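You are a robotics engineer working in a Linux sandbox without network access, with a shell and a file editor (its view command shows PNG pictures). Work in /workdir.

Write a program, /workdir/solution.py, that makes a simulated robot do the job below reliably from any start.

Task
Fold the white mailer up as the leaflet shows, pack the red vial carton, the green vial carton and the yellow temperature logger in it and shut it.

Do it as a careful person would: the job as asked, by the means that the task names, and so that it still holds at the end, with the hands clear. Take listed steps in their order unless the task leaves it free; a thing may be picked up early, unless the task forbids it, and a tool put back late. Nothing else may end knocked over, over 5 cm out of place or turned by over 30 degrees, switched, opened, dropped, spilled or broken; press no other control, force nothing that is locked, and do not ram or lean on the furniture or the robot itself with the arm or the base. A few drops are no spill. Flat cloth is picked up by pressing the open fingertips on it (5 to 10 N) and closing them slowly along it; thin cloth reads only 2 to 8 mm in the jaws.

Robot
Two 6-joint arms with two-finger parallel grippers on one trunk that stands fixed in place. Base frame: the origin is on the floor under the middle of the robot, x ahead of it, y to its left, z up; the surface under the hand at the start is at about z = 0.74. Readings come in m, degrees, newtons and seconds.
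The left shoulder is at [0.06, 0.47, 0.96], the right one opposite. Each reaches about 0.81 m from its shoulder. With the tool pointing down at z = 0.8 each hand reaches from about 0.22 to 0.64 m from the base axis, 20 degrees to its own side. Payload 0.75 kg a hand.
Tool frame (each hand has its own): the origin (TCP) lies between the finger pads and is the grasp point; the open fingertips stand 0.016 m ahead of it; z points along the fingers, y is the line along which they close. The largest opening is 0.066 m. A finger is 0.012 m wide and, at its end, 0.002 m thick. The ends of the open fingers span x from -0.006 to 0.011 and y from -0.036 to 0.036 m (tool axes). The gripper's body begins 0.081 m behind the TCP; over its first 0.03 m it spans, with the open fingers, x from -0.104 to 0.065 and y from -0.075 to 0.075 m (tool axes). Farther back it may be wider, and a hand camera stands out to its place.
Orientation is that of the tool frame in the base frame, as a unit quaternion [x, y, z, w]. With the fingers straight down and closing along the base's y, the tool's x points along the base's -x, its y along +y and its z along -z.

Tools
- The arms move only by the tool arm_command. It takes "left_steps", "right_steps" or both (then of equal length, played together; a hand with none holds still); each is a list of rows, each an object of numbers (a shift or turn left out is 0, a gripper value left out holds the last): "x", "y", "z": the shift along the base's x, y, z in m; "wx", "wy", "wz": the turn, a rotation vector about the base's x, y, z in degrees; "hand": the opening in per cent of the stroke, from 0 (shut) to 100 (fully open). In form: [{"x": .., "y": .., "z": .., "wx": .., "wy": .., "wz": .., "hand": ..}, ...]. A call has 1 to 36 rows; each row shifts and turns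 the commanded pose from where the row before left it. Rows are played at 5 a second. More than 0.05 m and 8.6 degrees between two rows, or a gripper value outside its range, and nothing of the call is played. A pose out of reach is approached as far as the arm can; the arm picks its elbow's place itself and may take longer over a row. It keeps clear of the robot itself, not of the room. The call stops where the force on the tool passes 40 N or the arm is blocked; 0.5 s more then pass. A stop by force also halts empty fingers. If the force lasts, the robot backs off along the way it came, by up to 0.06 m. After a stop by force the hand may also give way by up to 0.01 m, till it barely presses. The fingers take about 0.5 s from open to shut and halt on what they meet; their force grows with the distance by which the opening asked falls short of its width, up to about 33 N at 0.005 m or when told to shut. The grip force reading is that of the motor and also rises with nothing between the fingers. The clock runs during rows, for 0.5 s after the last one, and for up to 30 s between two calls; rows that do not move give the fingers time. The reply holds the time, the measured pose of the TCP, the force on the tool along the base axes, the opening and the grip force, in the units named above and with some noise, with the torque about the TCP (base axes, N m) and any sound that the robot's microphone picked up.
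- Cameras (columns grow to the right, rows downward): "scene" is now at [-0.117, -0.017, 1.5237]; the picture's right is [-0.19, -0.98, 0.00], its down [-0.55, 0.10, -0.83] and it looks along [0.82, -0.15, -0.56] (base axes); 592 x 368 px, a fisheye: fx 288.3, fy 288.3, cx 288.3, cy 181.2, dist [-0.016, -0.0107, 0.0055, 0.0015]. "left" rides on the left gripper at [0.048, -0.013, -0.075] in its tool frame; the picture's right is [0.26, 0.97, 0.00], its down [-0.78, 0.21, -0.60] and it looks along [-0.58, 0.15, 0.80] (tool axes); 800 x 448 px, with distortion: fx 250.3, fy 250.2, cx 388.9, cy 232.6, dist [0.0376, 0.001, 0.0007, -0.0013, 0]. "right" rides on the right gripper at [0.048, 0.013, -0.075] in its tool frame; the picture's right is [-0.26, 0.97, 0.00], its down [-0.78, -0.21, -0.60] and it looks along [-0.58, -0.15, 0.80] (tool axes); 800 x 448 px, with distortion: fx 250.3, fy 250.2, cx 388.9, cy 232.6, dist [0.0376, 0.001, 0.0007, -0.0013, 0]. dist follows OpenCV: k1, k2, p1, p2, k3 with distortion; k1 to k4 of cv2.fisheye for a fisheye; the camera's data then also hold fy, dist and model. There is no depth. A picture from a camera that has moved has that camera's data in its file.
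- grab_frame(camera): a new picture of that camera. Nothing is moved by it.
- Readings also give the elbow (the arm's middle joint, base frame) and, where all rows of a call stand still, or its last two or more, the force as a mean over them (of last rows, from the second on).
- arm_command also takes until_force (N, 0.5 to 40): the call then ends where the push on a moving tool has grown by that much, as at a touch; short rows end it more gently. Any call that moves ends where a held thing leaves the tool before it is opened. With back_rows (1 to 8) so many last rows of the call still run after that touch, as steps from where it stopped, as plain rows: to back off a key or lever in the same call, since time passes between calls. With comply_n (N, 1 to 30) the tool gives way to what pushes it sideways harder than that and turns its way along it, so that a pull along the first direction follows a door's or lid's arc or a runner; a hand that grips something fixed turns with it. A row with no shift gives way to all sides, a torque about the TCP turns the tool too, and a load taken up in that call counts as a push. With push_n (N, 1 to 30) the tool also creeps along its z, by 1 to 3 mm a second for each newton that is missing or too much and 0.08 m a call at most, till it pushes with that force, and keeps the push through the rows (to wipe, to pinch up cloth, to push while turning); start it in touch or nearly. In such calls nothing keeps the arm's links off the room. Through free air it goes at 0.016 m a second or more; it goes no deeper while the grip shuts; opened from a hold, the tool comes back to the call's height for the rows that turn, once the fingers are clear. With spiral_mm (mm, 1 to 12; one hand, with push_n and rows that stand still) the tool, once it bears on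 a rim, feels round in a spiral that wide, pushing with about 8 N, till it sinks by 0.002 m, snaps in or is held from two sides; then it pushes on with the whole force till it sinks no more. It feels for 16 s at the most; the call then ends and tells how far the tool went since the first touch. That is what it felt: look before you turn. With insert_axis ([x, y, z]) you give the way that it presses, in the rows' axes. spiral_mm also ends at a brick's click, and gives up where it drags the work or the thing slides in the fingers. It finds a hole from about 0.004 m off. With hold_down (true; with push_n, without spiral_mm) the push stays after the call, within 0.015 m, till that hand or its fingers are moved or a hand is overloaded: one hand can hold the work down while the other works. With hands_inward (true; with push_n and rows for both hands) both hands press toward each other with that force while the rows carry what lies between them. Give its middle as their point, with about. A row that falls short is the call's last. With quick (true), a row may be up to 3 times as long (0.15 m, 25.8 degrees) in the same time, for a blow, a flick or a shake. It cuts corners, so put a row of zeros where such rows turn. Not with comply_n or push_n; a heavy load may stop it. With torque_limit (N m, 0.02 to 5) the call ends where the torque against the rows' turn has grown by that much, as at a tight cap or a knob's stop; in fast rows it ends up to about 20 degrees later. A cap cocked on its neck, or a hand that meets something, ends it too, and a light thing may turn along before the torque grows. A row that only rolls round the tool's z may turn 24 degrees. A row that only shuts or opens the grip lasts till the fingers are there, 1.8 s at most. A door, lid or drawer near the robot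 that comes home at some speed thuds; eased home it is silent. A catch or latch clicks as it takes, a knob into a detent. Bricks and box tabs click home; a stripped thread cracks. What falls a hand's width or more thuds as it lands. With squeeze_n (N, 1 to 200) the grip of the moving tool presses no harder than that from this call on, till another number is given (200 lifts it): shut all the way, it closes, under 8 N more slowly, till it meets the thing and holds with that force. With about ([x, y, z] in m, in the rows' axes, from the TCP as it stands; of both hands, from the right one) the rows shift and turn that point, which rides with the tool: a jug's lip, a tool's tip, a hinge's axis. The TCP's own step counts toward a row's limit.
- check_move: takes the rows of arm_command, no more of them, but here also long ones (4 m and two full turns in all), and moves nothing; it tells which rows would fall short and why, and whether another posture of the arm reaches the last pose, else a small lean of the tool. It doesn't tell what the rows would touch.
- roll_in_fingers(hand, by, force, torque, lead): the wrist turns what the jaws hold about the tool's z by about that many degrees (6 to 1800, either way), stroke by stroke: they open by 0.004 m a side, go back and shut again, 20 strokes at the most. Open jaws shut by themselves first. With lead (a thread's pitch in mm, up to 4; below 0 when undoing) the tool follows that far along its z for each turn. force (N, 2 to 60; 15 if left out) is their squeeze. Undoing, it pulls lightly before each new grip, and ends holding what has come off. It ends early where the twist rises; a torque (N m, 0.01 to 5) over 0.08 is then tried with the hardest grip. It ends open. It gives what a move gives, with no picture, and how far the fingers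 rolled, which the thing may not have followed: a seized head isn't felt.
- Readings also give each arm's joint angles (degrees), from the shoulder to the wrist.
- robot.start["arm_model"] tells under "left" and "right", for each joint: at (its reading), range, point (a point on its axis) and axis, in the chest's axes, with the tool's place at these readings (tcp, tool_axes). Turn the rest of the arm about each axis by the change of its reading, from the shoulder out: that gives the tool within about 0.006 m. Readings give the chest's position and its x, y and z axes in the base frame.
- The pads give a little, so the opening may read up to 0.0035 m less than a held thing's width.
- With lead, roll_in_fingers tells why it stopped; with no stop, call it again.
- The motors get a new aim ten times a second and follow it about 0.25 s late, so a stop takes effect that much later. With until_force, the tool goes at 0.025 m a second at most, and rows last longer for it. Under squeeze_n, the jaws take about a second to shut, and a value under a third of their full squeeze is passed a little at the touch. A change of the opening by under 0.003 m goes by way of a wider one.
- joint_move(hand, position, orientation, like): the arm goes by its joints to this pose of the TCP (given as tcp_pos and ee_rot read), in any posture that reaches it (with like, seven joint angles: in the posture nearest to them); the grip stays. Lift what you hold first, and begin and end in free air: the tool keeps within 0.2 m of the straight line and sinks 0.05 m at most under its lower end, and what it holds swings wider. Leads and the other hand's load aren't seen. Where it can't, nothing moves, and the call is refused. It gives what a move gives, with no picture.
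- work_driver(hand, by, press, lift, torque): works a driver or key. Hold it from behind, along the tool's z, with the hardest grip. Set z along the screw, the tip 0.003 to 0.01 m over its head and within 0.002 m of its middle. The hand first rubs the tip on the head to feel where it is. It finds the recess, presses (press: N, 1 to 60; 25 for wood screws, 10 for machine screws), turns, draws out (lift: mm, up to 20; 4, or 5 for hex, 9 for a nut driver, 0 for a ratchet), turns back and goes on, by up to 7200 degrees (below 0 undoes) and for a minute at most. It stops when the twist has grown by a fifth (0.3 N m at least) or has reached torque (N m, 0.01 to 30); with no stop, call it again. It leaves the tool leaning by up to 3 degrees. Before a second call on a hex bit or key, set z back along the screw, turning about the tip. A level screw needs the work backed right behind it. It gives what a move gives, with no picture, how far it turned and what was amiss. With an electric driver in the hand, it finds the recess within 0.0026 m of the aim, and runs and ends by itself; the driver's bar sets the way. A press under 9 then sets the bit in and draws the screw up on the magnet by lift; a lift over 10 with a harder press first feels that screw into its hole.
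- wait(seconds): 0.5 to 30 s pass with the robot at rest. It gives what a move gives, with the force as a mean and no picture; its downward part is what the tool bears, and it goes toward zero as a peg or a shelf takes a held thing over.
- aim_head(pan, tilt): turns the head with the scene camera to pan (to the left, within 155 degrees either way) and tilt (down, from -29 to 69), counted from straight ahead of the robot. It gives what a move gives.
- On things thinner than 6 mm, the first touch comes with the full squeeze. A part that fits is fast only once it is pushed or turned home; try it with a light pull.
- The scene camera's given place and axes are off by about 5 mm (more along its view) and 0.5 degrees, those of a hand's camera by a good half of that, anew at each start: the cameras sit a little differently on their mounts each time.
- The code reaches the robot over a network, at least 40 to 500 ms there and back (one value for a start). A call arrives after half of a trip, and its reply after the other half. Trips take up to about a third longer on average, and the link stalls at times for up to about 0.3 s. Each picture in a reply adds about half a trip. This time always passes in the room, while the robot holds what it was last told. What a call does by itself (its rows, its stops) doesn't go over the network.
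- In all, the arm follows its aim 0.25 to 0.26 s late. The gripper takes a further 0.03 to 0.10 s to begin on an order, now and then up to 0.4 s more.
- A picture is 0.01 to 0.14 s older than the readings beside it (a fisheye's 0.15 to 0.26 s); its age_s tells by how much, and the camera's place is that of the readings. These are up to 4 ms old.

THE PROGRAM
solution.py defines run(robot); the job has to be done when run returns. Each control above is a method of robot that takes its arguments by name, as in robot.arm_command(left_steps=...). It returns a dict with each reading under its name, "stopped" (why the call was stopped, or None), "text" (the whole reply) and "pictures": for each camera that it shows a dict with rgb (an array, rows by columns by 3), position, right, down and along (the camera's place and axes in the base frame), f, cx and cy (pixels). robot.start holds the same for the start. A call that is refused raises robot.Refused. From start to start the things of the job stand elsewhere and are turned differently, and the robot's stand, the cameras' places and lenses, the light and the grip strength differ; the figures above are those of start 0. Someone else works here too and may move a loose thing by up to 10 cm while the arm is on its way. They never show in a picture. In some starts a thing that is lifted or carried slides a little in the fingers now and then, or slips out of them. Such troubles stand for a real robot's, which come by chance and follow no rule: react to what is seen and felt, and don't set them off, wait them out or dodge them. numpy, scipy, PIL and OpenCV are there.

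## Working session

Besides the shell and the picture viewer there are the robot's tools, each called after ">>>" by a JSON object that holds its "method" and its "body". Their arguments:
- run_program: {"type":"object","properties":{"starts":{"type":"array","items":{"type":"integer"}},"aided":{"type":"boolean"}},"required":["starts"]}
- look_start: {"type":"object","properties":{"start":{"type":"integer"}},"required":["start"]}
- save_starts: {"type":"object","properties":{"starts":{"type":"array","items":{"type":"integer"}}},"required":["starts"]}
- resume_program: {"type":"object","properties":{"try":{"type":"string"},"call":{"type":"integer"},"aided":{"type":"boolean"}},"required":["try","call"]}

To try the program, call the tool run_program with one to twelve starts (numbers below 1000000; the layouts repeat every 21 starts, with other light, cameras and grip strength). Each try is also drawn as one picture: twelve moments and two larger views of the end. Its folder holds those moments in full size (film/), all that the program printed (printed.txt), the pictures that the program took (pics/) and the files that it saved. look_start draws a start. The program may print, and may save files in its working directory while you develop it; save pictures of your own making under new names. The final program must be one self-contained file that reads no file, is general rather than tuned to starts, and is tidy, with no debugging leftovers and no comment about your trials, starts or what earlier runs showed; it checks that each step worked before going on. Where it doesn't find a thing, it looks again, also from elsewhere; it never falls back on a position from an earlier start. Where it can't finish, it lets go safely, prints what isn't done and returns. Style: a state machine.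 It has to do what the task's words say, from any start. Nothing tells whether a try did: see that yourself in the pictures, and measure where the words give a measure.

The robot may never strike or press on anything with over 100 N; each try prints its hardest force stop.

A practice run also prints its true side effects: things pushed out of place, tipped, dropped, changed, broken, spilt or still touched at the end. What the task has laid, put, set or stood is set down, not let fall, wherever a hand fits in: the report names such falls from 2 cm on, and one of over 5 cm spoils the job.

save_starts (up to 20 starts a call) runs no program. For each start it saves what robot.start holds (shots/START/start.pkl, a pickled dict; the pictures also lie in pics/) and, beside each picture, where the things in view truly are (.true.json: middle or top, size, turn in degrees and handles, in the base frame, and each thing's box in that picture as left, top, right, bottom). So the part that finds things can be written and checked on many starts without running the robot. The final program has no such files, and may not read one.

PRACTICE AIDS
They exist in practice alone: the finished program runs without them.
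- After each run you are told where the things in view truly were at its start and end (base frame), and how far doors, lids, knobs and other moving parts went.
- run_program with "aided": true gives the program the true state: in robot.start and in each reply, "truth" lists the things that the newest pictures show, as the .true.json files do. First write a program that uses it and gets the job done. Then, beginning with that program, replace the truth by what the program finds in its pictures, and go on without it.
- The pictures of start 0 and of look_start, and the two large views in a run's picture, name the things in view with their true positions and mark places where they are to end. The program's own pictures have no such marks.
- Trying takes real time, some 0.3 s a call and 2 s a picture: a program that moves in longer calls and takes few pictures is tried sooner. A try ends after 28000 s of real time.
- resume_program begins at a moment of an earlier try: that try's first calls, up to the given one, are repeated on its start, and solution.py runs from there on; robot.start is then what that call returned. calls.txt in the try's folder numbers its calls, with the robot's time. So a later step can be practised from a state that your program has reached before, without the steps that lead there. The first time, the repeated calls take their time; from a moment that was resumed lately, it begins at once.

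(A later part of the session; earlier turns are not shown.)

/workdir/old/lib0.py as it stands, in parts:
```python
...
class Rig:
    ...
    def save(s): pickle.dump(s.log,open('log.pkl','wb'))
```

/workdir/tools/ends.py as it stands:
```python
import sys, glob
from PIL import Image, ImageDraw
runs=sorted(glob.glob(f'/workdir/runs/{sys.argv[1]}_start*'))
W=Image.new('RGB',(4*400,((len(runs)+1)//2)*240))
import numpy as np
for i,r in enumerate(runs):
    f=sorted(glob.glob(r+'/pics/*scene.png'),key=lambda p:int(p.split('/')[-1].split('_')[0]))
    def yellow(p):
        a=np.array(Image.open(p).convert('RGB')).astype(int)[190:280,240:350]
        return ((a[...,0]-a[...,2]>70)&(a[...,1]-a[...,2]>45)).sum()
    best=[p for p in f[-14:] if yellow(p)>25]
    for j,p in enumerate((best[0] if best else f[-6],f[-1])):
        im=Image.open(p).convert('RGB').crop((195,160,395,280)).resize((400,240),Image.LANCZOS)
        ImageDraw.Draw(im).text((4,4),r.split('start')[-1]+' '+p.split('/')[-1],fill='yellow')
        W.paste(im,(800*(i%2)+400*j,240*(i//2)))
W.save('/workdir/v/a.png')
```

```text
truly, at the end (base frame, m): white mailer left wall top middle [0.358, 0.074, 0.804], turned to 93.1 degrees (shut 90.0, open 0.0); white mailer left outer wall middle [0.358, 0.078, 0.773], turned to 89.6 degrees (shut 90.0, open 0.0); white mailer left lid wing middle [0.362, 0.065, 0.779], turned to 92.0 degrees (shut 90.0, open 0.0); white mailer left inner wall middle [0.358, 0.07, 0.773], turned to 86.2 degrees (shut 90.0, open 0.0); white mailer right wall top middle [0.363, -0.106, 0.805], turned to 81.4 degrees (shut 90.0, open 0.0); white mailer right outer wall middle [0.363, -0.109, 0.773], turned to 89.6 degrees (shut 90.0, open 0.0); white mailer right inner wall middle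 [0.363, -0.102, 0.775], turned to 97.9 degrees (shut 90.0, open 0.0); white mailer lid middle [0.363, -0.016, 0.802], turned to 93.8 degrees (shut 90.0, open 0.0); white mailer back wall middle [0.415, -0.014, 0.773], turned to 88.7 degrees (shut 90.0, open 0.0); white mailer front wall middle [0.305, -0.017, 0.773], turned to 88.4 degrees (shut 90.0, open 0.0); leaflet middle [0.716, -0.143, 0.873], turned -90.0 degrees
truly, parts that move: white mailer left back ear turns from 90 (shut) to 0 (open) degrees: 0 at the start, -77 to 172 on the way, 89.5 at the end; white mailer left wall top turns from 90 (shut) to 0 (open) degrees: 0 at the start, 0 to 98.2 on the way, 93.1 at the end; white mailer left lid wing turns from 90 (shut) to 0 (open) degrees: 0 at the start, -14.9 to 172 on the way, 92 at the end; white mailer left inner wall turns from 90 (shut) to 0 (open) degrees: 0 at the start, 0 to 110.3 on the way, 86.2 at the end; white mailer right lid wing turns from 90 (shut) to 0 (open) degrees: 0 at the start, -5.4 to 172 on the way, 89.9 at the end; white mailer left outer wall turns from 90 (shut) to 0 (open) degrees: -0 at the start, -0.1 to 90.4 on the way, 89.6 at the end; white mailer right back ear turns from 90 (shut) to 0 (open) degrees: 0 at the start, -77 to 172 on the way, 89.5 at the end; white mailer lid turns from 90 (shut) to 0 (open) degrees: -0 at the start, -95.4 to 93.8 on the way, 93.8 at the end
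```

```bash
cd /workdir; python3 tools/ends.py 136; ls runs/136_start198/pics/*.png | sed 's/.*\///; s/.png//' | tr '\n' ' '; awk '{printf "%s@%s:%s ", $1,$2,substr($4,1,4)}' runs/136_start198/calls.txt | cut -c1-900; grep -n "^def find_mailer" -A48 solution.py; grep -n "^class Sight" -A62 solution.py
```

```text
000_left 000_right 000_scene 006_scene 008_left 011_left 013_left 017_right 020_right 022_right 030_scene 031_left 032_right 048_scene 049_left 050_right 054_scene 055_left 056_right 060_scene 061_left 062_right 066_scene 067_left 068_right 1@1.7:join 2@3.2:join 3@4.4:arm_ 4@5.9:aim_ 5@6.2:grab 6@8.9:arm_ 7@9.2:grab 8@12.4:arm_ 9@12.7:grab 10@15.9:arm_ 11@16.2:grab 12@18.3:arm_ 13@20.5:arm_ 14@20.8:grab 15@24.2:arm_ 16@24.4:grab 17@27.5:arm_ 18@27.8:grab 19@29.9:arm_ 20@31.6:arm_ 21@33.2:join 22@34.8:arm_ 23@36.3:join 24@36.6:grab 25@37.0:grab 26@37.4:grab 27@50.2:join 28@51.1:join 29@52.5:arm_ 30@54.7:arm_ 31@55.9:arm_ 32@57.1:arm_ 33@59.3:arm_ 34@60.5:arm_ 35@62.1:join 36@63.7:arm_ 37@65.5:join 38@66.9:arm_ 39@67.2:grab 40@67.6:grab 41@68.1:grab 42@95.1:join 43@96.0:join 44@96.3:grab 45@96.8:grab 46@97.2:grab 47@124.7:join 48@125.7:join 49@126.0:grab 50@126.4:grab 51@126.8:grab 52@152.4:join 53@153.3:join 54@153.6:grab 55@154.0:grab 56@154.4:grab 57@183.3:join 58@184.4:join 
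2134:def find_mailer(rig):
2135-    """The flat blank's rough place, with the head's picture that shows it."""
2136-    for pan, tilt in ((0, 48), (15, 55), (-15, 55), (0, 38)):
2137-        rig.take(rig.robot.aim_head(pan=pan, tilt=tilt))
2138-        scene = rig.look()
2139-        box = find_blank(scene)
2140-        if box is not None:
2141-            return box, scene
2142-    raise Trouble('the mailer is not in sight')
2143-
2144-
2145-def survey(rig):
2146-    """Finds the blank and the leaflet, and calibrates the arms and the cameras on the blank."""
2147-    hands, rig.box, rig.head = list(rig.hands.values()), None, np.eye(4)
2148-    for hand in hands:
2149-        hand.error, hand.mount = 0 * hand.error, hand.mount_read
2150-        rig.jump(hand, hand.joints_for(aim((0.33, hand.sign * 0.36, 1.02), -UP, (0, 1, 0)), hand.q)[0])
2151-    rig.grip({hand: STROKE for hand in hands})
2152-    box, scene = find_mailer(rig)
2153-    rough, seen, misfit = box, [], np.inf
2154-    for hand in hands:
2155-        s, c = hand.sign, np.maximum(box[:3, 3], (0.3, -1, 0))
2156-        for p, lean, roll in SURVEY:
2157-            place = aim(c + mm(*p) * (1, s, 1), (lean[0], -s * lean[1], -1), (0, 1, 0)) @ turn(UP, s * roll)
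2158-            rig.move({hand: place}, speed=0.2, spin=38)
2159-            view = rig.look(hand)
2160-            if hand.mount is hand.mount_read:
2161-                hand.mount_read = inv(hand.tcp) @ view.reported
2162-                hand.mount = fit_mount(view, hand.mount_read, hand.width)
2163-                view.pose = hand.camera(view.q)
2164-            fit = sight_blank(view, box)
2165-            if fit:
2166-                seen.append((view, *fit))
2167-                box, misfit = calibrate(hands, seen, box)
2168-        rig.move({hand: aim(c + (0, s * 0.22, 0.14), (0, -s * 0.5, -1), (0, 1, 0))}, speed=0.2)
2169-    if len(seen) < 5 or misfit > 2 or gap(rough, box)[0] > 0.03:
2170-        raise Trouble('the views of the mailer do not agree')
2171-    rig.box = on_table(*box[:2, 3], yaw_of(box))
2172-    camera = fit_camera(scene, inv(rig.box) @ scene.reported, BLANK_EDGES, scene.pale, (6, 4, 3, 2, 2),
2173-                        (0.007, np.radians(0.7)), 10)[0]
2174-    rig.head = rig.box @ camera @ inv(scene.reported)
2175-    scene.pose = rig.head @ scene.reported
2176-    rig.board = find_board(scene, rig.box)
2177-    for item in rig.items:
2178-        notice(rig, item, scene)
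2179-
2180-
2181-def raise_wall(rig, wall):
2182-    """Creases the back or the front wall, so that it stands up by itself."""
964:class Sight:
965-    """The edges of the mailer that one picture should show, and how well it does show them."""
966-
967-    def __init__(self, rig, view):
968-        self.view, self.told, self.board = view, view.pose, rig.board
969-        self.sigma = np.r_[np.repeat((0.003, np.radians(0.7)) if view.hand else (0.0005, np.radians(0.04)), 3), 0.3]
970-        self.blur = 1.0 if view.hand else 1.3
971-        balls = [hand.balls(hand.q) for hand in rig.hands.values()]
972-        balls += [(apply(item.pose, [(x, 0, item.size[2] / 2) for x in (-0.018, 0.018)]), [0.026] * 2)
973-                  for item in rig.items if item.pose is not None]
974-        centres, radii = np.vstack([b[0] for b in balls]) - view.pose[:3, 3], np.concatenate([b[1] for b in balls])
975-        ahead = np.linalg.norm(centres, axis=1) > radii + 0.02
976-        self.centres, self.radii = centres[ahead], radii[ahead]
977-
978-    def hidden(self, ray, far):
979-        """Which points, so far along these rays, lie behind an arm, a thing or the robot's base."""
980-        eye, along = self.view.pose[:3, 3], ray @ self.centres.T
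981-        in_line = (self.centres ** 2).sum(1) - along ** 2 < self.radii ** 2
982-        under_deck = (eye[0] < DECK[1, 0]) & (eye[0] + ray[:, 0] * (0.9 - eye[2]) / (ray[:, 2] + 1e-9) < 0.15)
983-        return (in_line & (along > 0) & (along < far[:, None] + 0.01)).any(1) | under_deck
984-
985-    def lay(self, poses, angles):
986-        """Finds the edge points that are in view, and which of them stand out against the table."""
987-        view, (panel, P, T, N, crease) = self.view, RIMS
988-        eye, R = view.pose[:3, 3], poses[panel, :3, :3]
989-        P, T, N = ((R @ vectors[..., None])[..., 0] for vectors in (P, T, N))
990-        P, Z = P + poses[panel, :3, 3], R[..., 2]
991-        far = np.linalg.norm(P - eye, axis=1)
992-        ray = (P - eye) / far[:, None]
993-        across = np.cross(T, ray)
994-        length = np.linalg.norm(across, axis=1)
995-        across *= (np.sign((across * N).sum(1)) / (length + 1e-9))[:, None]
996-        framed = (ray @ view.pose[:3, 2] > 0.3) & view.inside(view.project(P), 6)
997-        keep = np.flatnonzero((length > 0.3) & framed & ~self.hidden(ray, far))
998-        keep = keep[depths(poses, eye, P[keep]).min(0) > 1 - 0.002 / far[keep]]
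999-        P, T, Z, across, ray = (vectors[keep] for vectors in (P, T, Z, across, ray))
1000-        far, panel, crease, length = (values[keep] for values in (far, panel, crease, length))
1001-        rim = P + Z * np.sign((Z * across).sum(1))[:, None] * CARD / 2
1002-        face = P - Z * np.sign((Z * ray).sum(1))[:, None] * CARD / 2
1003-        beyond = rim + across * (0.001 + 2 * far / view.focal[0])[:, None]
1004-        foot = eye + ray * ((TABLE - eye[2]) / np.minimum(ray[:, 2], -1e-3))[:, None]
1005-        over_table = (foot[:, 0] < self.board - 0.01) & (np.abs(foot[:, 1]) < 0.9)
1006-        free = np.isinf(depths(poses, eye, beyond).min(0)) & over_table
1007-        bent = np.r_[np.abs([angles[name] for name in CREASES]), 180][crease] > 30
1008-        use = free | bent
1009-        self.points, self.free, self.panel = np.where(free[:, None], rim, face)[use], free[use], panel[use]
1010-        camera = view.pose[:3, :3]
1011-        self.px, self.normal = view.normals(apply(inv(view.pose), self.points), T[use] @ camera, across[use] @ camera)
1012-        weight = (length * np.minimum(1, 0.005 * view.focal[0] / far / 2.5))[use]
1013-        cell = np.unique((self.px // 3) @ (1, 1000), return_inverse=True)[1]       # edges that coincide count once
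1014-        self.weight = weight / np.maximum(1, np.bincount(cell, weight)[cell] / 1.2)
1015-
1016-    def contrast(self, px, normal, free, span):
1017-        """How much like the expected edges the picture is at these pixels; about 1 for a clear edge."""
1018-        inner, outer, view = px - span * normal, px + span * normal, self.view
1019-        step = lambda image, which: view.sample(image, inner[..., which, :]) - view.sample(image, outer[..., which, :])
1020-        out = np.zeros(px.shape[:-1])
1021-        out[..., free], out[..., ~free] = step(view.card, free) / 0.5, np.abs(step(view.light, ~free)) / 0.25
1022-        return out
1023-
1024-    def score(self, motions=None, span=1.5, every=1):
1025-        """The evidence for the edges as laid, or for each of several motions of them."""
1026-        points, normal, free, weight = (a[::every] for a in (self.points, self.normal, self.free, self.weight))
```

View /workdir/v/a.png

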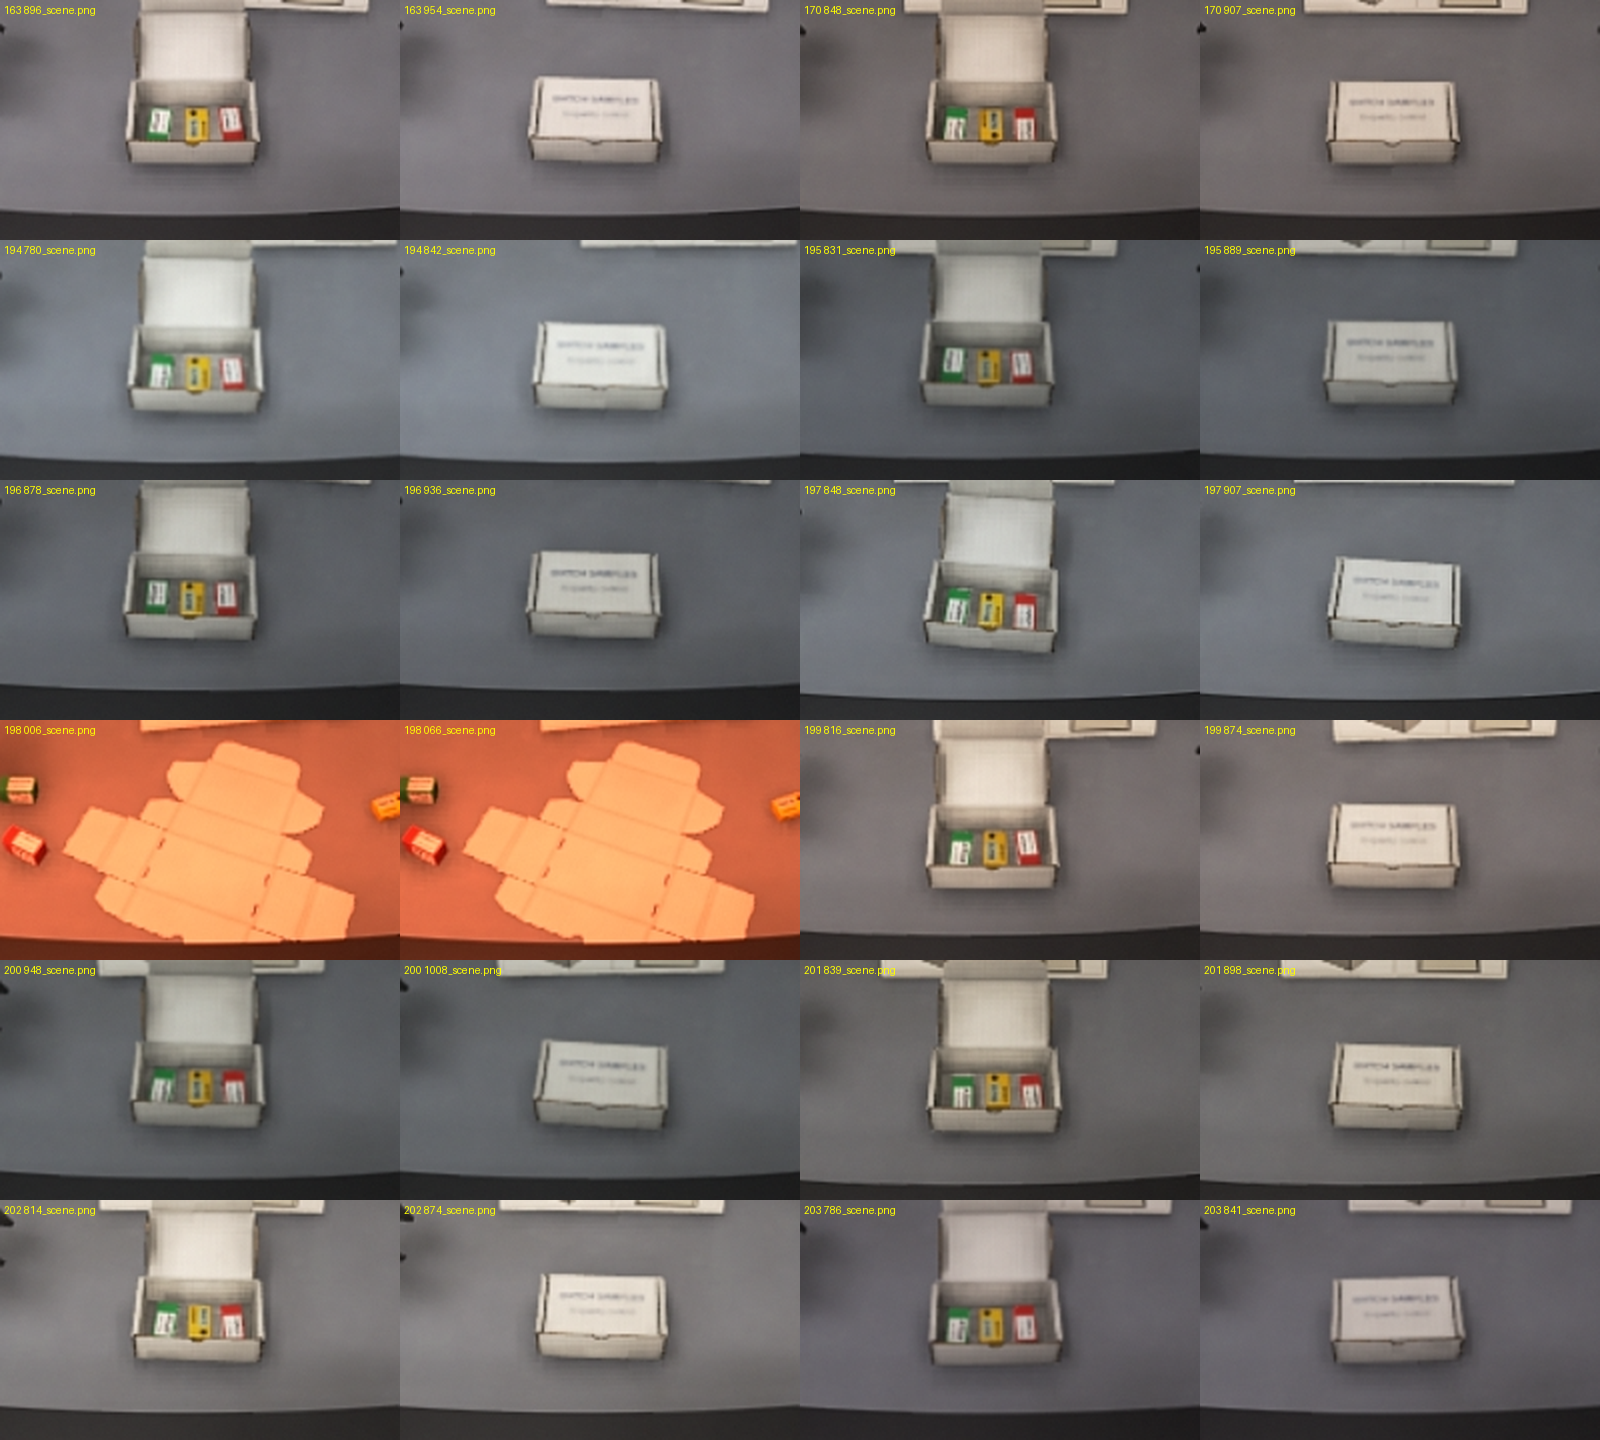

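View /workdir/runs/136_start198/film.png

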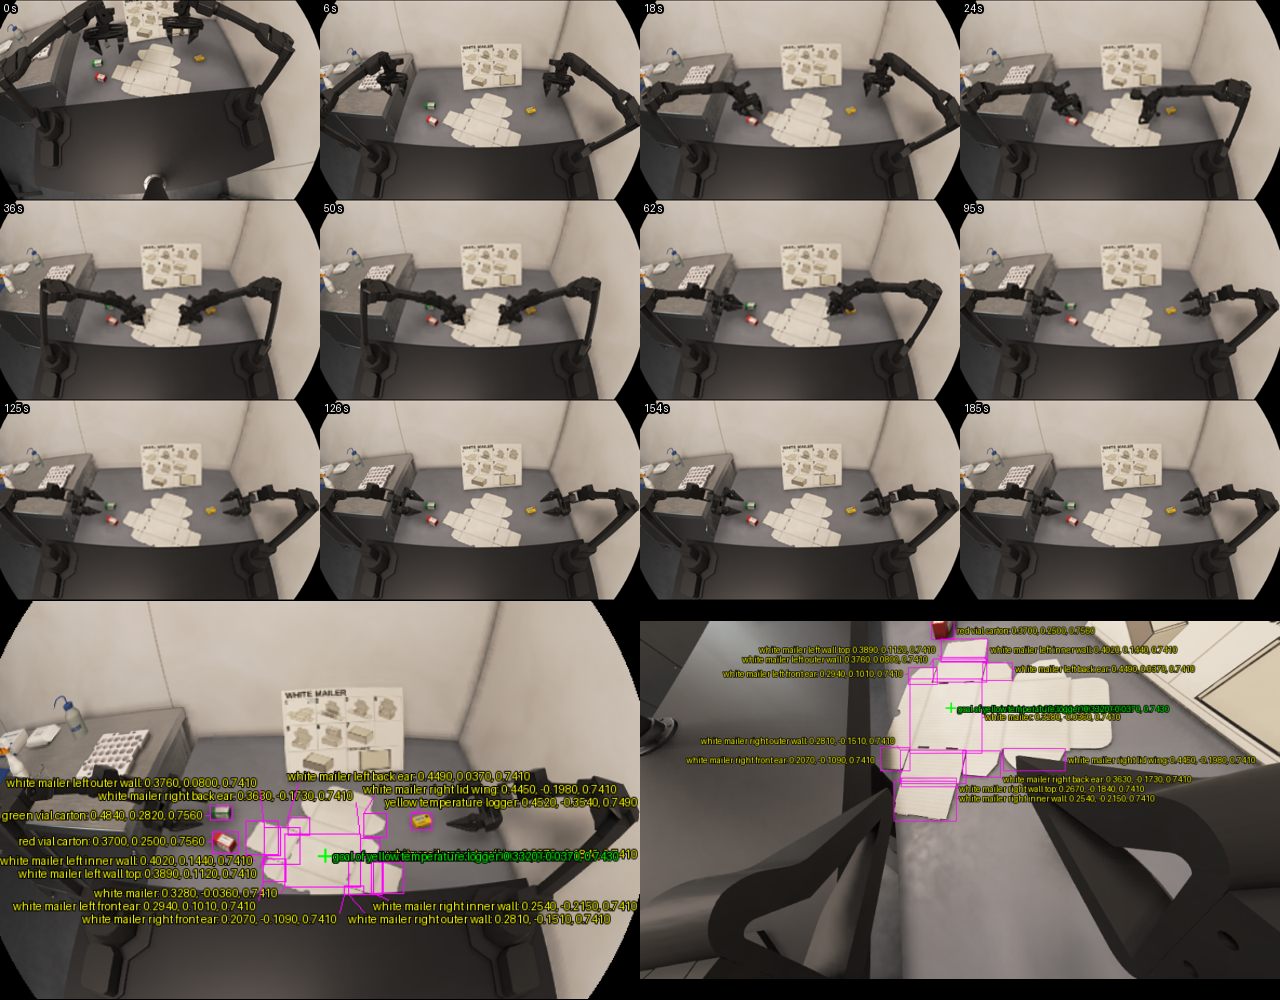

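```bash
cd /workdir; python3 - <<'E'
import numpy as np, glob, cv2
from PIL import Image
from scipy.ndimage import gaussian_filter
rows=[]
for n in ('048_scene','049_left','050_right'):
    a=np.array(Image.open(f'runs/136_start198/pics/{n}.png').convert('RGB')); g=gaussian_filter(a.astype(np.float32),(.7,.7,0))
    light=np.log(g.mean(2)+8); card=light+6*np.log((g[...,0]+g[...,1]+16)/(2*g[...,2]+16))
    nm=lambda x:np.uint8(np.clip((x-np.median(x))*70+110,0,255))[...,None].repeat(3,2)
    rows.append(np.hstack([cv2.resize(x,(500,290)) for x in (a,nm(card),nm(light*1.5))]))
    print(n,np.median(a,(0,1)),(a>250).mean((0,1)).round(3), a.max((0,1)))
    if 'scene' in n: print('card',a[240:246,300:306].mean((0,1)),'table',a[215:220,240:246].mean((0,1)))
Image.fromarray(np.vstack(rows)).save('v/b.png')
# how strong are casts in other starts
out=[]
for d in glob.glob('runs/1[0-3][0-9]_start*')+glob.glob('shots/*'):
    for c in ('scene','left','right'):
        try: a=np.array(Image.open(f'{d}/pics/000_{c}.png').convert('RGB'))[::4,::4].astype(float)
        except Exception: continue
        m=np.median(a/(a.mean(2,keepdims=True)+1),(0,1)); out.append((round(m.max()/m.min(),2),d.split('/')[1].split('start')[-1],c,m.round(2).tolist()))
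out=sorted({(o[1],o[2]):o for o in out}.values(),reverse=True); print(len(out)); print(*out[:12],sep='\n')
E
grep -n "\.pale\|\.bright\|\.light\b\|\.card\b\|\.rgb" solution.py | cut -c1-150
```

```text
048_scene [226. 107.  67.] [0.445 0.    0.   ] [255 200 149]
card [254.75       181.97222222 115.22222222] table [254.66666667 179.3        112.53333333]
049_left [87. 79. 73.] [0. 0. 0.] [255 234 228]
050_right [87. 84. 81.] [0. 0. 0.] [237 220 214]
345
(np.float64(3.57), '198', 'scene', [1.7, 0.78, 0.48])
(np.float64(1.29), '159', 'left', [1.12, 0.96, 0.87])
(np.float64(1.28), '168', 'scene', [1.12, 0.97, 0.88])
(np.float64(1.27), '72', 'scene', [1.12, 0.96, 0.88])
(np.float64(1.27), '1', 'left', [1.11, 0.97, 0.88])
(np.float64(1.26), '70', 'right', [1.12, 0.96, 0.89])
(np.float64(1.25), '1', 'scene', [1.1, 0.97, 0.88])
(np.float64(1.24), '184', 'right', [1.1, 0.98, 0.88])
(np.float64(1.24), '139', 'scene', [1.1, 0.98, 0.89])
(np.float64(1.22), '163', 'right', [1.1, 0.96, 0.9])
(np.float64(1.22), '15', 'scene', [1.09, 0.97, 0.89])
(np.float64(1.21), '189', 'scene', [0.9, 0.96, 1.09])
140:        self.rgb = np.asarray(pic['rgb'])
141:        self.height, self.width = self.rgb.shape[:2]
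153:        rgb = gaussian_filter(self.rgb.astype(np.float32), (0.7, 0.7, 0))
154:        self.pale, self.bright = rgb.min(2), rgb.max(2)
155:        self.light = np.log(rgb.mean(2) + 8)
156:        self.card = self.light + 6 * np.log((rgb[..., 0] + rgb[..., 1] + 16) / (2 * rgb[..., 2] + 16))
281:    dark = -np.log(view.bright + 10)
290:    image = -np.minimum(view.bright, 140)
390:    grey = np.where(view.inside(px), view.sample(view.pale, px), 0)
870:    floor = 0.55 * np.median(view.pale[view.pale > 45])
871:    pose, info, count = fit_camera(view, inv(box) @ view.pose, BLANK_EDGES, view.pale, (30, 20, 12, 8, 5, 3, 3),
1021:        out[..., free], out[..., ~free] = step(view.card, free) / 0.5, np.abs(step(view.light, ~free)) / 0.25
1155:    light = view.sample(view.light, view.project(points))
1166:    coarse = view.rgb[::4, ::4]
1167:    rgb = view.rgb / np.median(coarse / (coarse.mean(2, keepdims=True) + 1), (0, 1))
1184:    around = view.light[max(0, px[k, 1] - reach):px[k, 1] + reach, max(0, px[k, 0] - reach):px[k, 0] + reach]
1185:    white = (view.light > np.percentile(around, 60) + 0.3) & label & (view.fisheye or faded < 0.5)
2172:    camera = fit_camera(scene, inv(rig.box) @ scene.reported, BLANK_EDGES, scene.pale, (6, 4, 3, 2, 2),
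```

View /workdir/v/b.png

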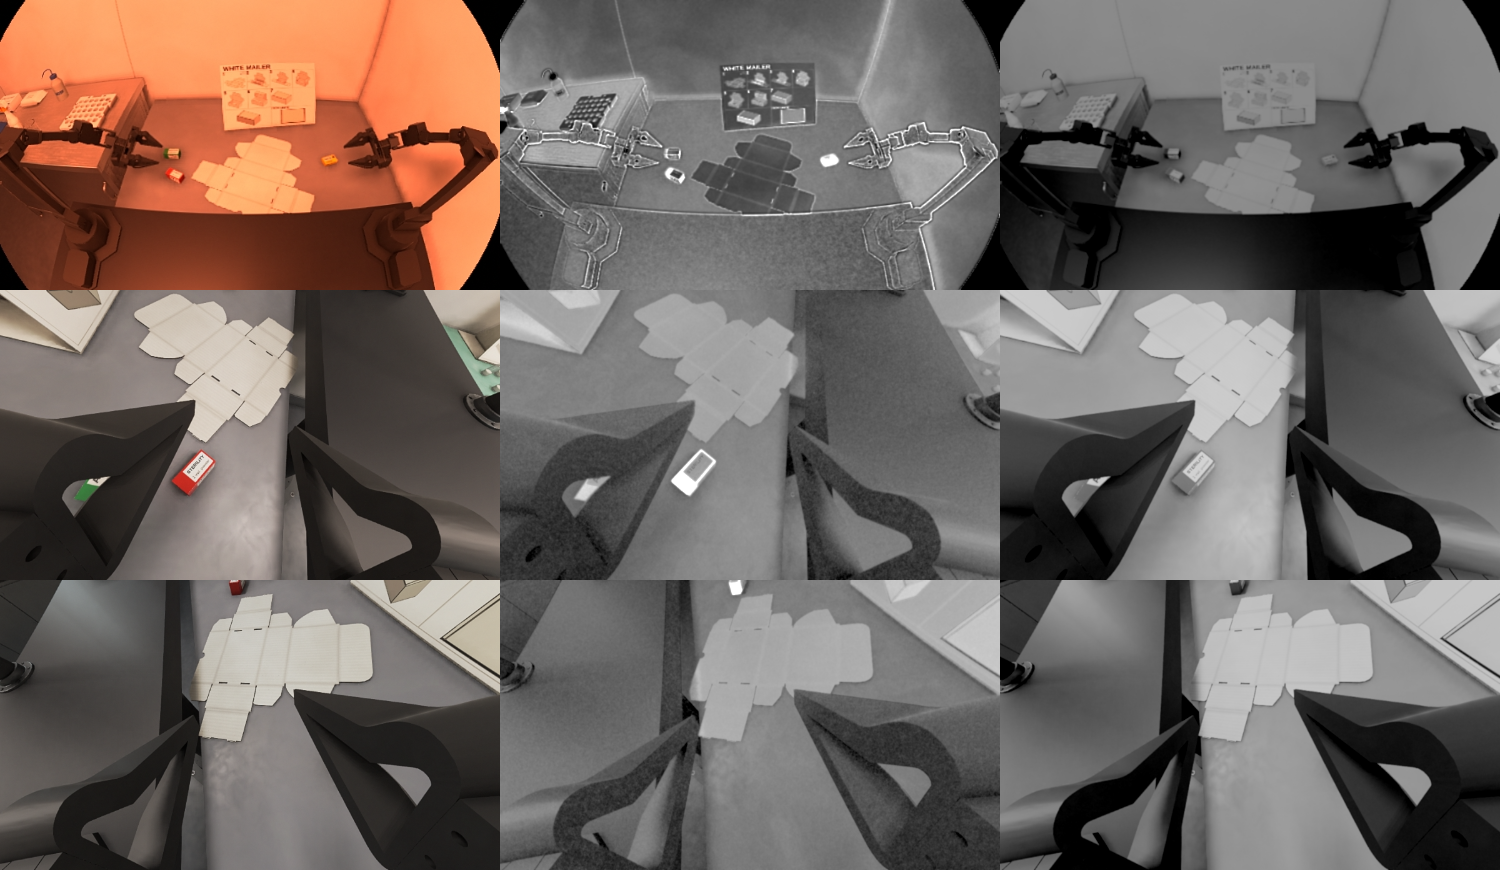

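```bash
cd /workdir && cmp solution.py old/final_c.py && echo same && wc -l solution.py && cat dev/view.py && cat t/red163.py
```

```text
same
2475 solution.py


# ---------------------------------------------------------------- pictures

class View:
    """One picture with its lens and the camera pose that the robot reported."""

    def __init__(self, pic):
        self.rgb = np.asarray(pic['rgb'])
        self.height, self.width = self.rgb.shape[:2]
        axes = np.array([pic['right'], pic['down'], pic['along']], float).T
        self.reported = frame(pic['position'], Rotation.from_matrix(axes).as_matrix())
        self.pose = self.reported
        self.focal = np.array([pic['f'], pic.get('fy', pic['f'])], float)
        self.centre = np.array([pic['cx'], pic['cy']], float)
        self.dist = np.r_[pic.get('dist', []), np.zeros(5)][:5]
        self.fisheye = pic.get('model') == 'fisheye'
        self.develop()

    def develop(self):
        """Card is lighter than the table where it is lit, and warmer in colour where it is not."""
        rgb = gaussian_filter(self.rgb.astype(np.float32), (0.7, 0.7, 0))
        self.pale, self.bright = rgb.min(2), rgb.max(2)
        self.light = np.log(rgb.mean(2) + 8)
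        self.card = self.light + 6 * np.log((rgb[..., 0] + rgb[..., 1] + 16) / (2 * rgb[..., 2] + 16))

    def pixels(self, X):
        """Pixels of points given in the camera's frame."""
        z = np.maximum(X[..., 2], 1e-3)
        x, y, k = X[..., 0] / z, X[..., 1] / z, self.dist
        r2 = x * x + y * y
        if self.fisheye:
            r = np.sqrt(r2) + 1e-12
            t = np.arctan(r)
            s = t * (1 + k[0] * t ** 2 + k[1] * t ** 4 + k[2] * t ** 6 + k[3] * t ** 8) / r
            xd, yd = x * s, y * s
        else:
            r2 = np.minimum(r2, 20)
            s = 1 + k[0] * r2 + k[1] * r2 ** 2 + k[4] * r2 ** 3
            xd = x * s + 2 * k[2] * x * y + k[3] * (r2 + 2 * x * x)
            yd = y * s + k[2] * (r2 + 2 * y * y) + 2 * k[3] * x * y
        return np.stack([xd, yd], -1) * self.focal + self.centre

    def project(self, P):
        return self.pixels(apply(inv(self.pose), P))

    def inside(self, px, margin=3):
        return ((px[..., 0] > margin) & (px[..., 0] < self.width - 1 - margin)
                & (px[..., 1] > margin) & (px[..., 1] < self.height - 1 - margin))

    def rays(self, px):
        """Base-frame directions of pixels."""
        px = np.asarray(px, float).reshape(-1, 1, 2)
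        K = np.array([[self.focal[0], 0, self.centre[0]], [0, self.focal[1], self.centre[1]], [0, 0, 1]])
        if self.fisheye:
            xy = cv2.fisheye.undistortPoints(px, K, self.dist[:4].copy())
        else:
            xy = cv2.undistortPoints(px, K, self.dist)
        return np.c_[xy.reshape(-1, 2), np.ones(len(px))] @ self.pose[:3, :3].T

    def on_plane(self, px, z):
        d = self.rays(px)
        return self.pose[:3, 3] + d * ((z - self.pose[2, 3]) / np.minimum(d[:, 2], -1e-3))[:, None]

    def sample(self, image, px):
        return map_coordinates(image, [px[..., 1], px[..., 0]], order=1, mode='nearest')

    def normals(self, X, tangent, outward):
        """Pixels of edge points (camera frame) and the edges' outward normals in the picture."""
        px = self.pixels(X)
        t = self.pixels(X + 1e-3 * tangent) - px
        n = np.c_[t[:, 1], -t[:, 0]] / (np.linalg.norm(t, axis=1)[:, None] + 1e-9)
        side = ((self.pixels(X + 1e-3 * outward) - px) * n).sum(1)
        return px, n * np.where(side < 0, -1, 1)[:, None]

    def find_steps(self, image, px, n, reach, least, floor=None):
        """Along each normal, the strongest fall of the image (not to below floor): offsets, and which were found."""
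        s = np.arange(-reach - 2, reach + 2.1, 0.5)
        line = self.sample(image, px[:, None] + n[:, None] * s[None, :, None])
        fall = line[:, :-4] - line[:, 4:]
        if floor is not None:
            fall = np.where(np.c_[line[:, 8:], np.repeat(line[:, -1:], 4, 1)] > floor, fall, 0)
        k = np.clip(np.argmax(fall, 1), 1, fall.shape[1] - 2)
        i = np.arange(len(k))
        bend = fall[i, k - 1] - 2 * fall[i, k] + fall[i, k + 1]
        fine = 0.25 * (fall[i, k - 1] - fall[i, k + 1]) / np.where(bend < -1e-6, bend, -1e9)
        offset = s[2:-2][k] + np.clip(fine, -0.5, 0.5)
        return offset, (fall[i, k] > least) & (np.abs(offset) < reach) & self.inside(px)


def sample_edges(segments, spacing):
    """Points, tangents and outward normals along (start, end, outward) segments."""
    P, T, N = [], [], []
    for a, b, out in segments:
        a, b = np.asarray(a, float), np.asarray(b, float)
        n = max(1, int(np.linalg.norm(b - a) / spacing))
        for t in (np.arange(n) + 0.5) / n:
            P.append(a + t * (b - a))
            T.append(unit(b - a))
            N.append(out)
    return np.array(P), np.array(T), np.array(N, float)


def nudged(T, d):
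    """A pose shifted by d[:3] and turned by d[3:] about its own origin, along the outer axes."""
    return frame(T[:3, 3] + d[:3], rotm(d[3:]) @ T[:3, :3])


def fit_camera(view, pose, edges, image, reaches, sigma, least, floor=None):
    """Camera pose (in the edges' frame) that lays the model's edges on the picture's.

    Returns the pose, its information matrix, and the number of edge points that agree."""
    P, T, N = edges
    start, prior = pose, np.diag(1 / np.repeat(sigma, 3) ** 2)
    for reach in reaches:
        R = pose[:3, :3]
        X = apply(inv(pose), P)
        px, n = view.normals(X, T @ R, N @ R)
        offset, ok = view.find_steps(image, px, n, reach, least, floor)
        ok &= X[:, 2] > 0.02
        goal, n, Q = (px + n * offset[:, None])[ok], n[ok], P[ok]

        def misses(camera):
            return ((view.pixels(apply(inv(camera), Q)) - goal) * n).sum(1)

        for _ in range(4):
            r = misses(pose)
            J = np.stack([(misses(nudged(pose, d)) - r) / 1e-5 for d in np.eye(6) * 1e-5], 1)
            scale = 0.2 * reach + 0.1
            w = 1 / (scale ** 2 + r ** 2)
            info = J.T @ (J * w[:, None])
            away = np.r_[pose[:3, 3] - start[:3, 3], rotv(pose @ inv(start))]
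            pose = nudged(pose, -np.linalg.solve(info + prior, J.T @ (w * r) + prior @ away))
    return pose, info, int((np.abs(misses(pose)) < 0.8).sum())


def finger_edges(width):
    """The outline of both fingertips as the hand's own camera sees it, in the tool frame."""
    y, segments = 500 * width, []
    for s in (-1, 1):
        segments += [(mm(-1.8, s * (y + 0.2), 15), mm(-11.1, s * (y + 2.6), -12), (-1, 0, 0)),
                     (mm(8.5, s * (y + 2.2), 15), mm(14.4, s * (y + 12.4), -12), (1, s, 0))]
        segments += [(mm(0.2, s * (y + 0.2), 16), mm(6.5, s * (y + 0.2), 16), (0, 0, 1))] * 3
    return sample_edges(segments, 0.0015)


def fit_mount(view, mount, width):
    """Where the camera sits on its hand, from the fingertips in its picture."""
    edges = P, T, N = finger_edges(width)
    dark = -np.log(view.bright + 10)
    steps = np.arange(-0.009, 0.0091, 0.001)
    guesses = lattice(steps, steps, steps[::2])
    R = mount[:3, :3]
    X = apply(inv(mount), P)
    n = view.normals(X, T @ R, N @ R)[1]
    px = view.pixels(X[None] - guesses[:, None])
    score = np.clip(view.sample(dark, px - 2 * n) - view.sample(dark, px + 2 * n), -0.3, 0.5).mean(1)
    guess = mount @ frame(guesses[np.argmax(score)])
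    image = -np.minimum(view.bright, 140)
    return fit_camera(view, guess, edges, image, (5, 3, 2), (0.005, np.radians(0.02)), 4)[0]
import sys, json, glob, importlib.util, numpy as np, cv2
from PIL import Image
spec=importlib.util.spec_from_file_location('s',sys.argv[1]); S=importlib.util.module_from_spec(spec); spec.loader.exec_module(S)
def load(f):
    d=json.load(open(f[:-4]+'.json')); d['rgb']=np.array(Image.open(f).convert('RGB')); return S.View(d)
red=S.Item('red vial carton', (64, 32, 32), -40, 0, 15, 0.36)
for f in [f'runs/133_start163/pics/{n}_left.png' for n in ('088','091','094','117','120','145','175','205')]+['runs/133_start163/pics/089_scene.png','runs/133_start167/pics/273_left.png','runs/133_start167/pics/301_left.png','runs/133_start170/pics/756_left.png']:
    v=load(f); s=f[-27:]
    for faded in (1,.55,.4):
        p=S.coloured(v,red,faded=faded)
        if p:
            T,q=S.fit_item(red,v,p); s+=f' | {(T[:2,3]*1e3).round()} {np.degrees(np.arctan2(T[1,0],T[0,0]))%180:.0f} q{q:.2f}'
        else: s+=' | none'
    print(s)
```

```bash
cd /workdir && grep -n "\.card\|\.light\|\.rgb\|coloured(" dev/*.py | head -60; ls runs/136_start198/pics | head -80; cat runs/136_start198/printed.txt | head -40
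```

```text
dev/debug.py:100:    return dict(d, png=cv2.imencode('.png', v.rgb)[1], side=v.hand.side if v.hand else None)
dev/track.py:122:        out[..., free], out[..., ~free] = step(view.card, free) / 0.5, np.abs(step(view.light, ~free)) / 0.25
dev/track.py:256:    light = view.sample(view.light, view.project(points))
dev/track.py:265:def coloured(view, item, label=True, faded=1.0):
dev/track.py:267:    coarse = view.rgb[::4, ::4]
dev/track.py:268:    rgb = view.rgb / np.median(coarse / (coarse.mean(2, keepdims=True) + 1), (0, 1))
dev/track.py:285:    around = view.light[max(0, px[k, 1] - reach):px[k, 1] + reach, max(0, px[k, 0] - reach):px[k, 0] + reach]
dev/track.py:286:    white = (view.light > np.percentile(around, 60) + 0.3) & label & (view.fisheye or faded < 0.5)
dev/track.py:327:    patch = coloured(view, item)
dev/track.py:339:            patch = coloured(view, item, faded=faded)
dev/track.py:359:    patch = coloured(view, item, label=False)
dev/view.py:9:        self.rgb = np.asarray(pic['rgb'])
dev/view.py:10:        self.height, self.width = self.rgb.shape[:2]
dev/view.py:22:        rgb = gaussian_filter(self.rgb.astype(np.float32), (0.7, 0.7, 0))
dev/view.py:24:        self.light = np.log(rgb.mean(2) + 8)
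dev/view.py:25:        self.card = self.light + 6 * np.log((rgb[..., 0] + rgb[..., 1] + 16) / (2 * rgb[..., 2] + 16))
000_left.json
000_left.png
000_right.json
000_right.png
000_scene.json
000_scene.png
006_scene.json
006_scene.png
008_left.json
008_left.png
011_left.json
011_left.png
013_left.json
013_left.png
017_right.json
017_right.png
020_right.json
020_right.png
022_right.json
022_right.png
030_scene.json
030_scene.png
031_left.json
031_left.png
032_right.json
032_right.png
048_scene.json
048_scene.png
049_left.json
049_left.png
050_right.json
050_right.png
054_scene.json
054_scene.png
055_left.json
055_left.png
056_right.json
056_right.png
060_scene.json
060_scene.png
061_left.json
061_left.png
062_right.json
062_right.png
066_scene.json
066_scene.png
067_left.json
067_left.png
068_right.json
068_right.png
back wall: the mailer is not where and how it should be
recover: the mailer is not where and how it should be
recover: the mailer is not where and how it should be
recover: the mailer is not where and how it should be
recover: the mailer is not where and how it should be
not done: back wall, lid back, front wall, left ears, right ears, right side, left side, set sides, right wing, left wing, red carton, green carton, logger, shut
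```

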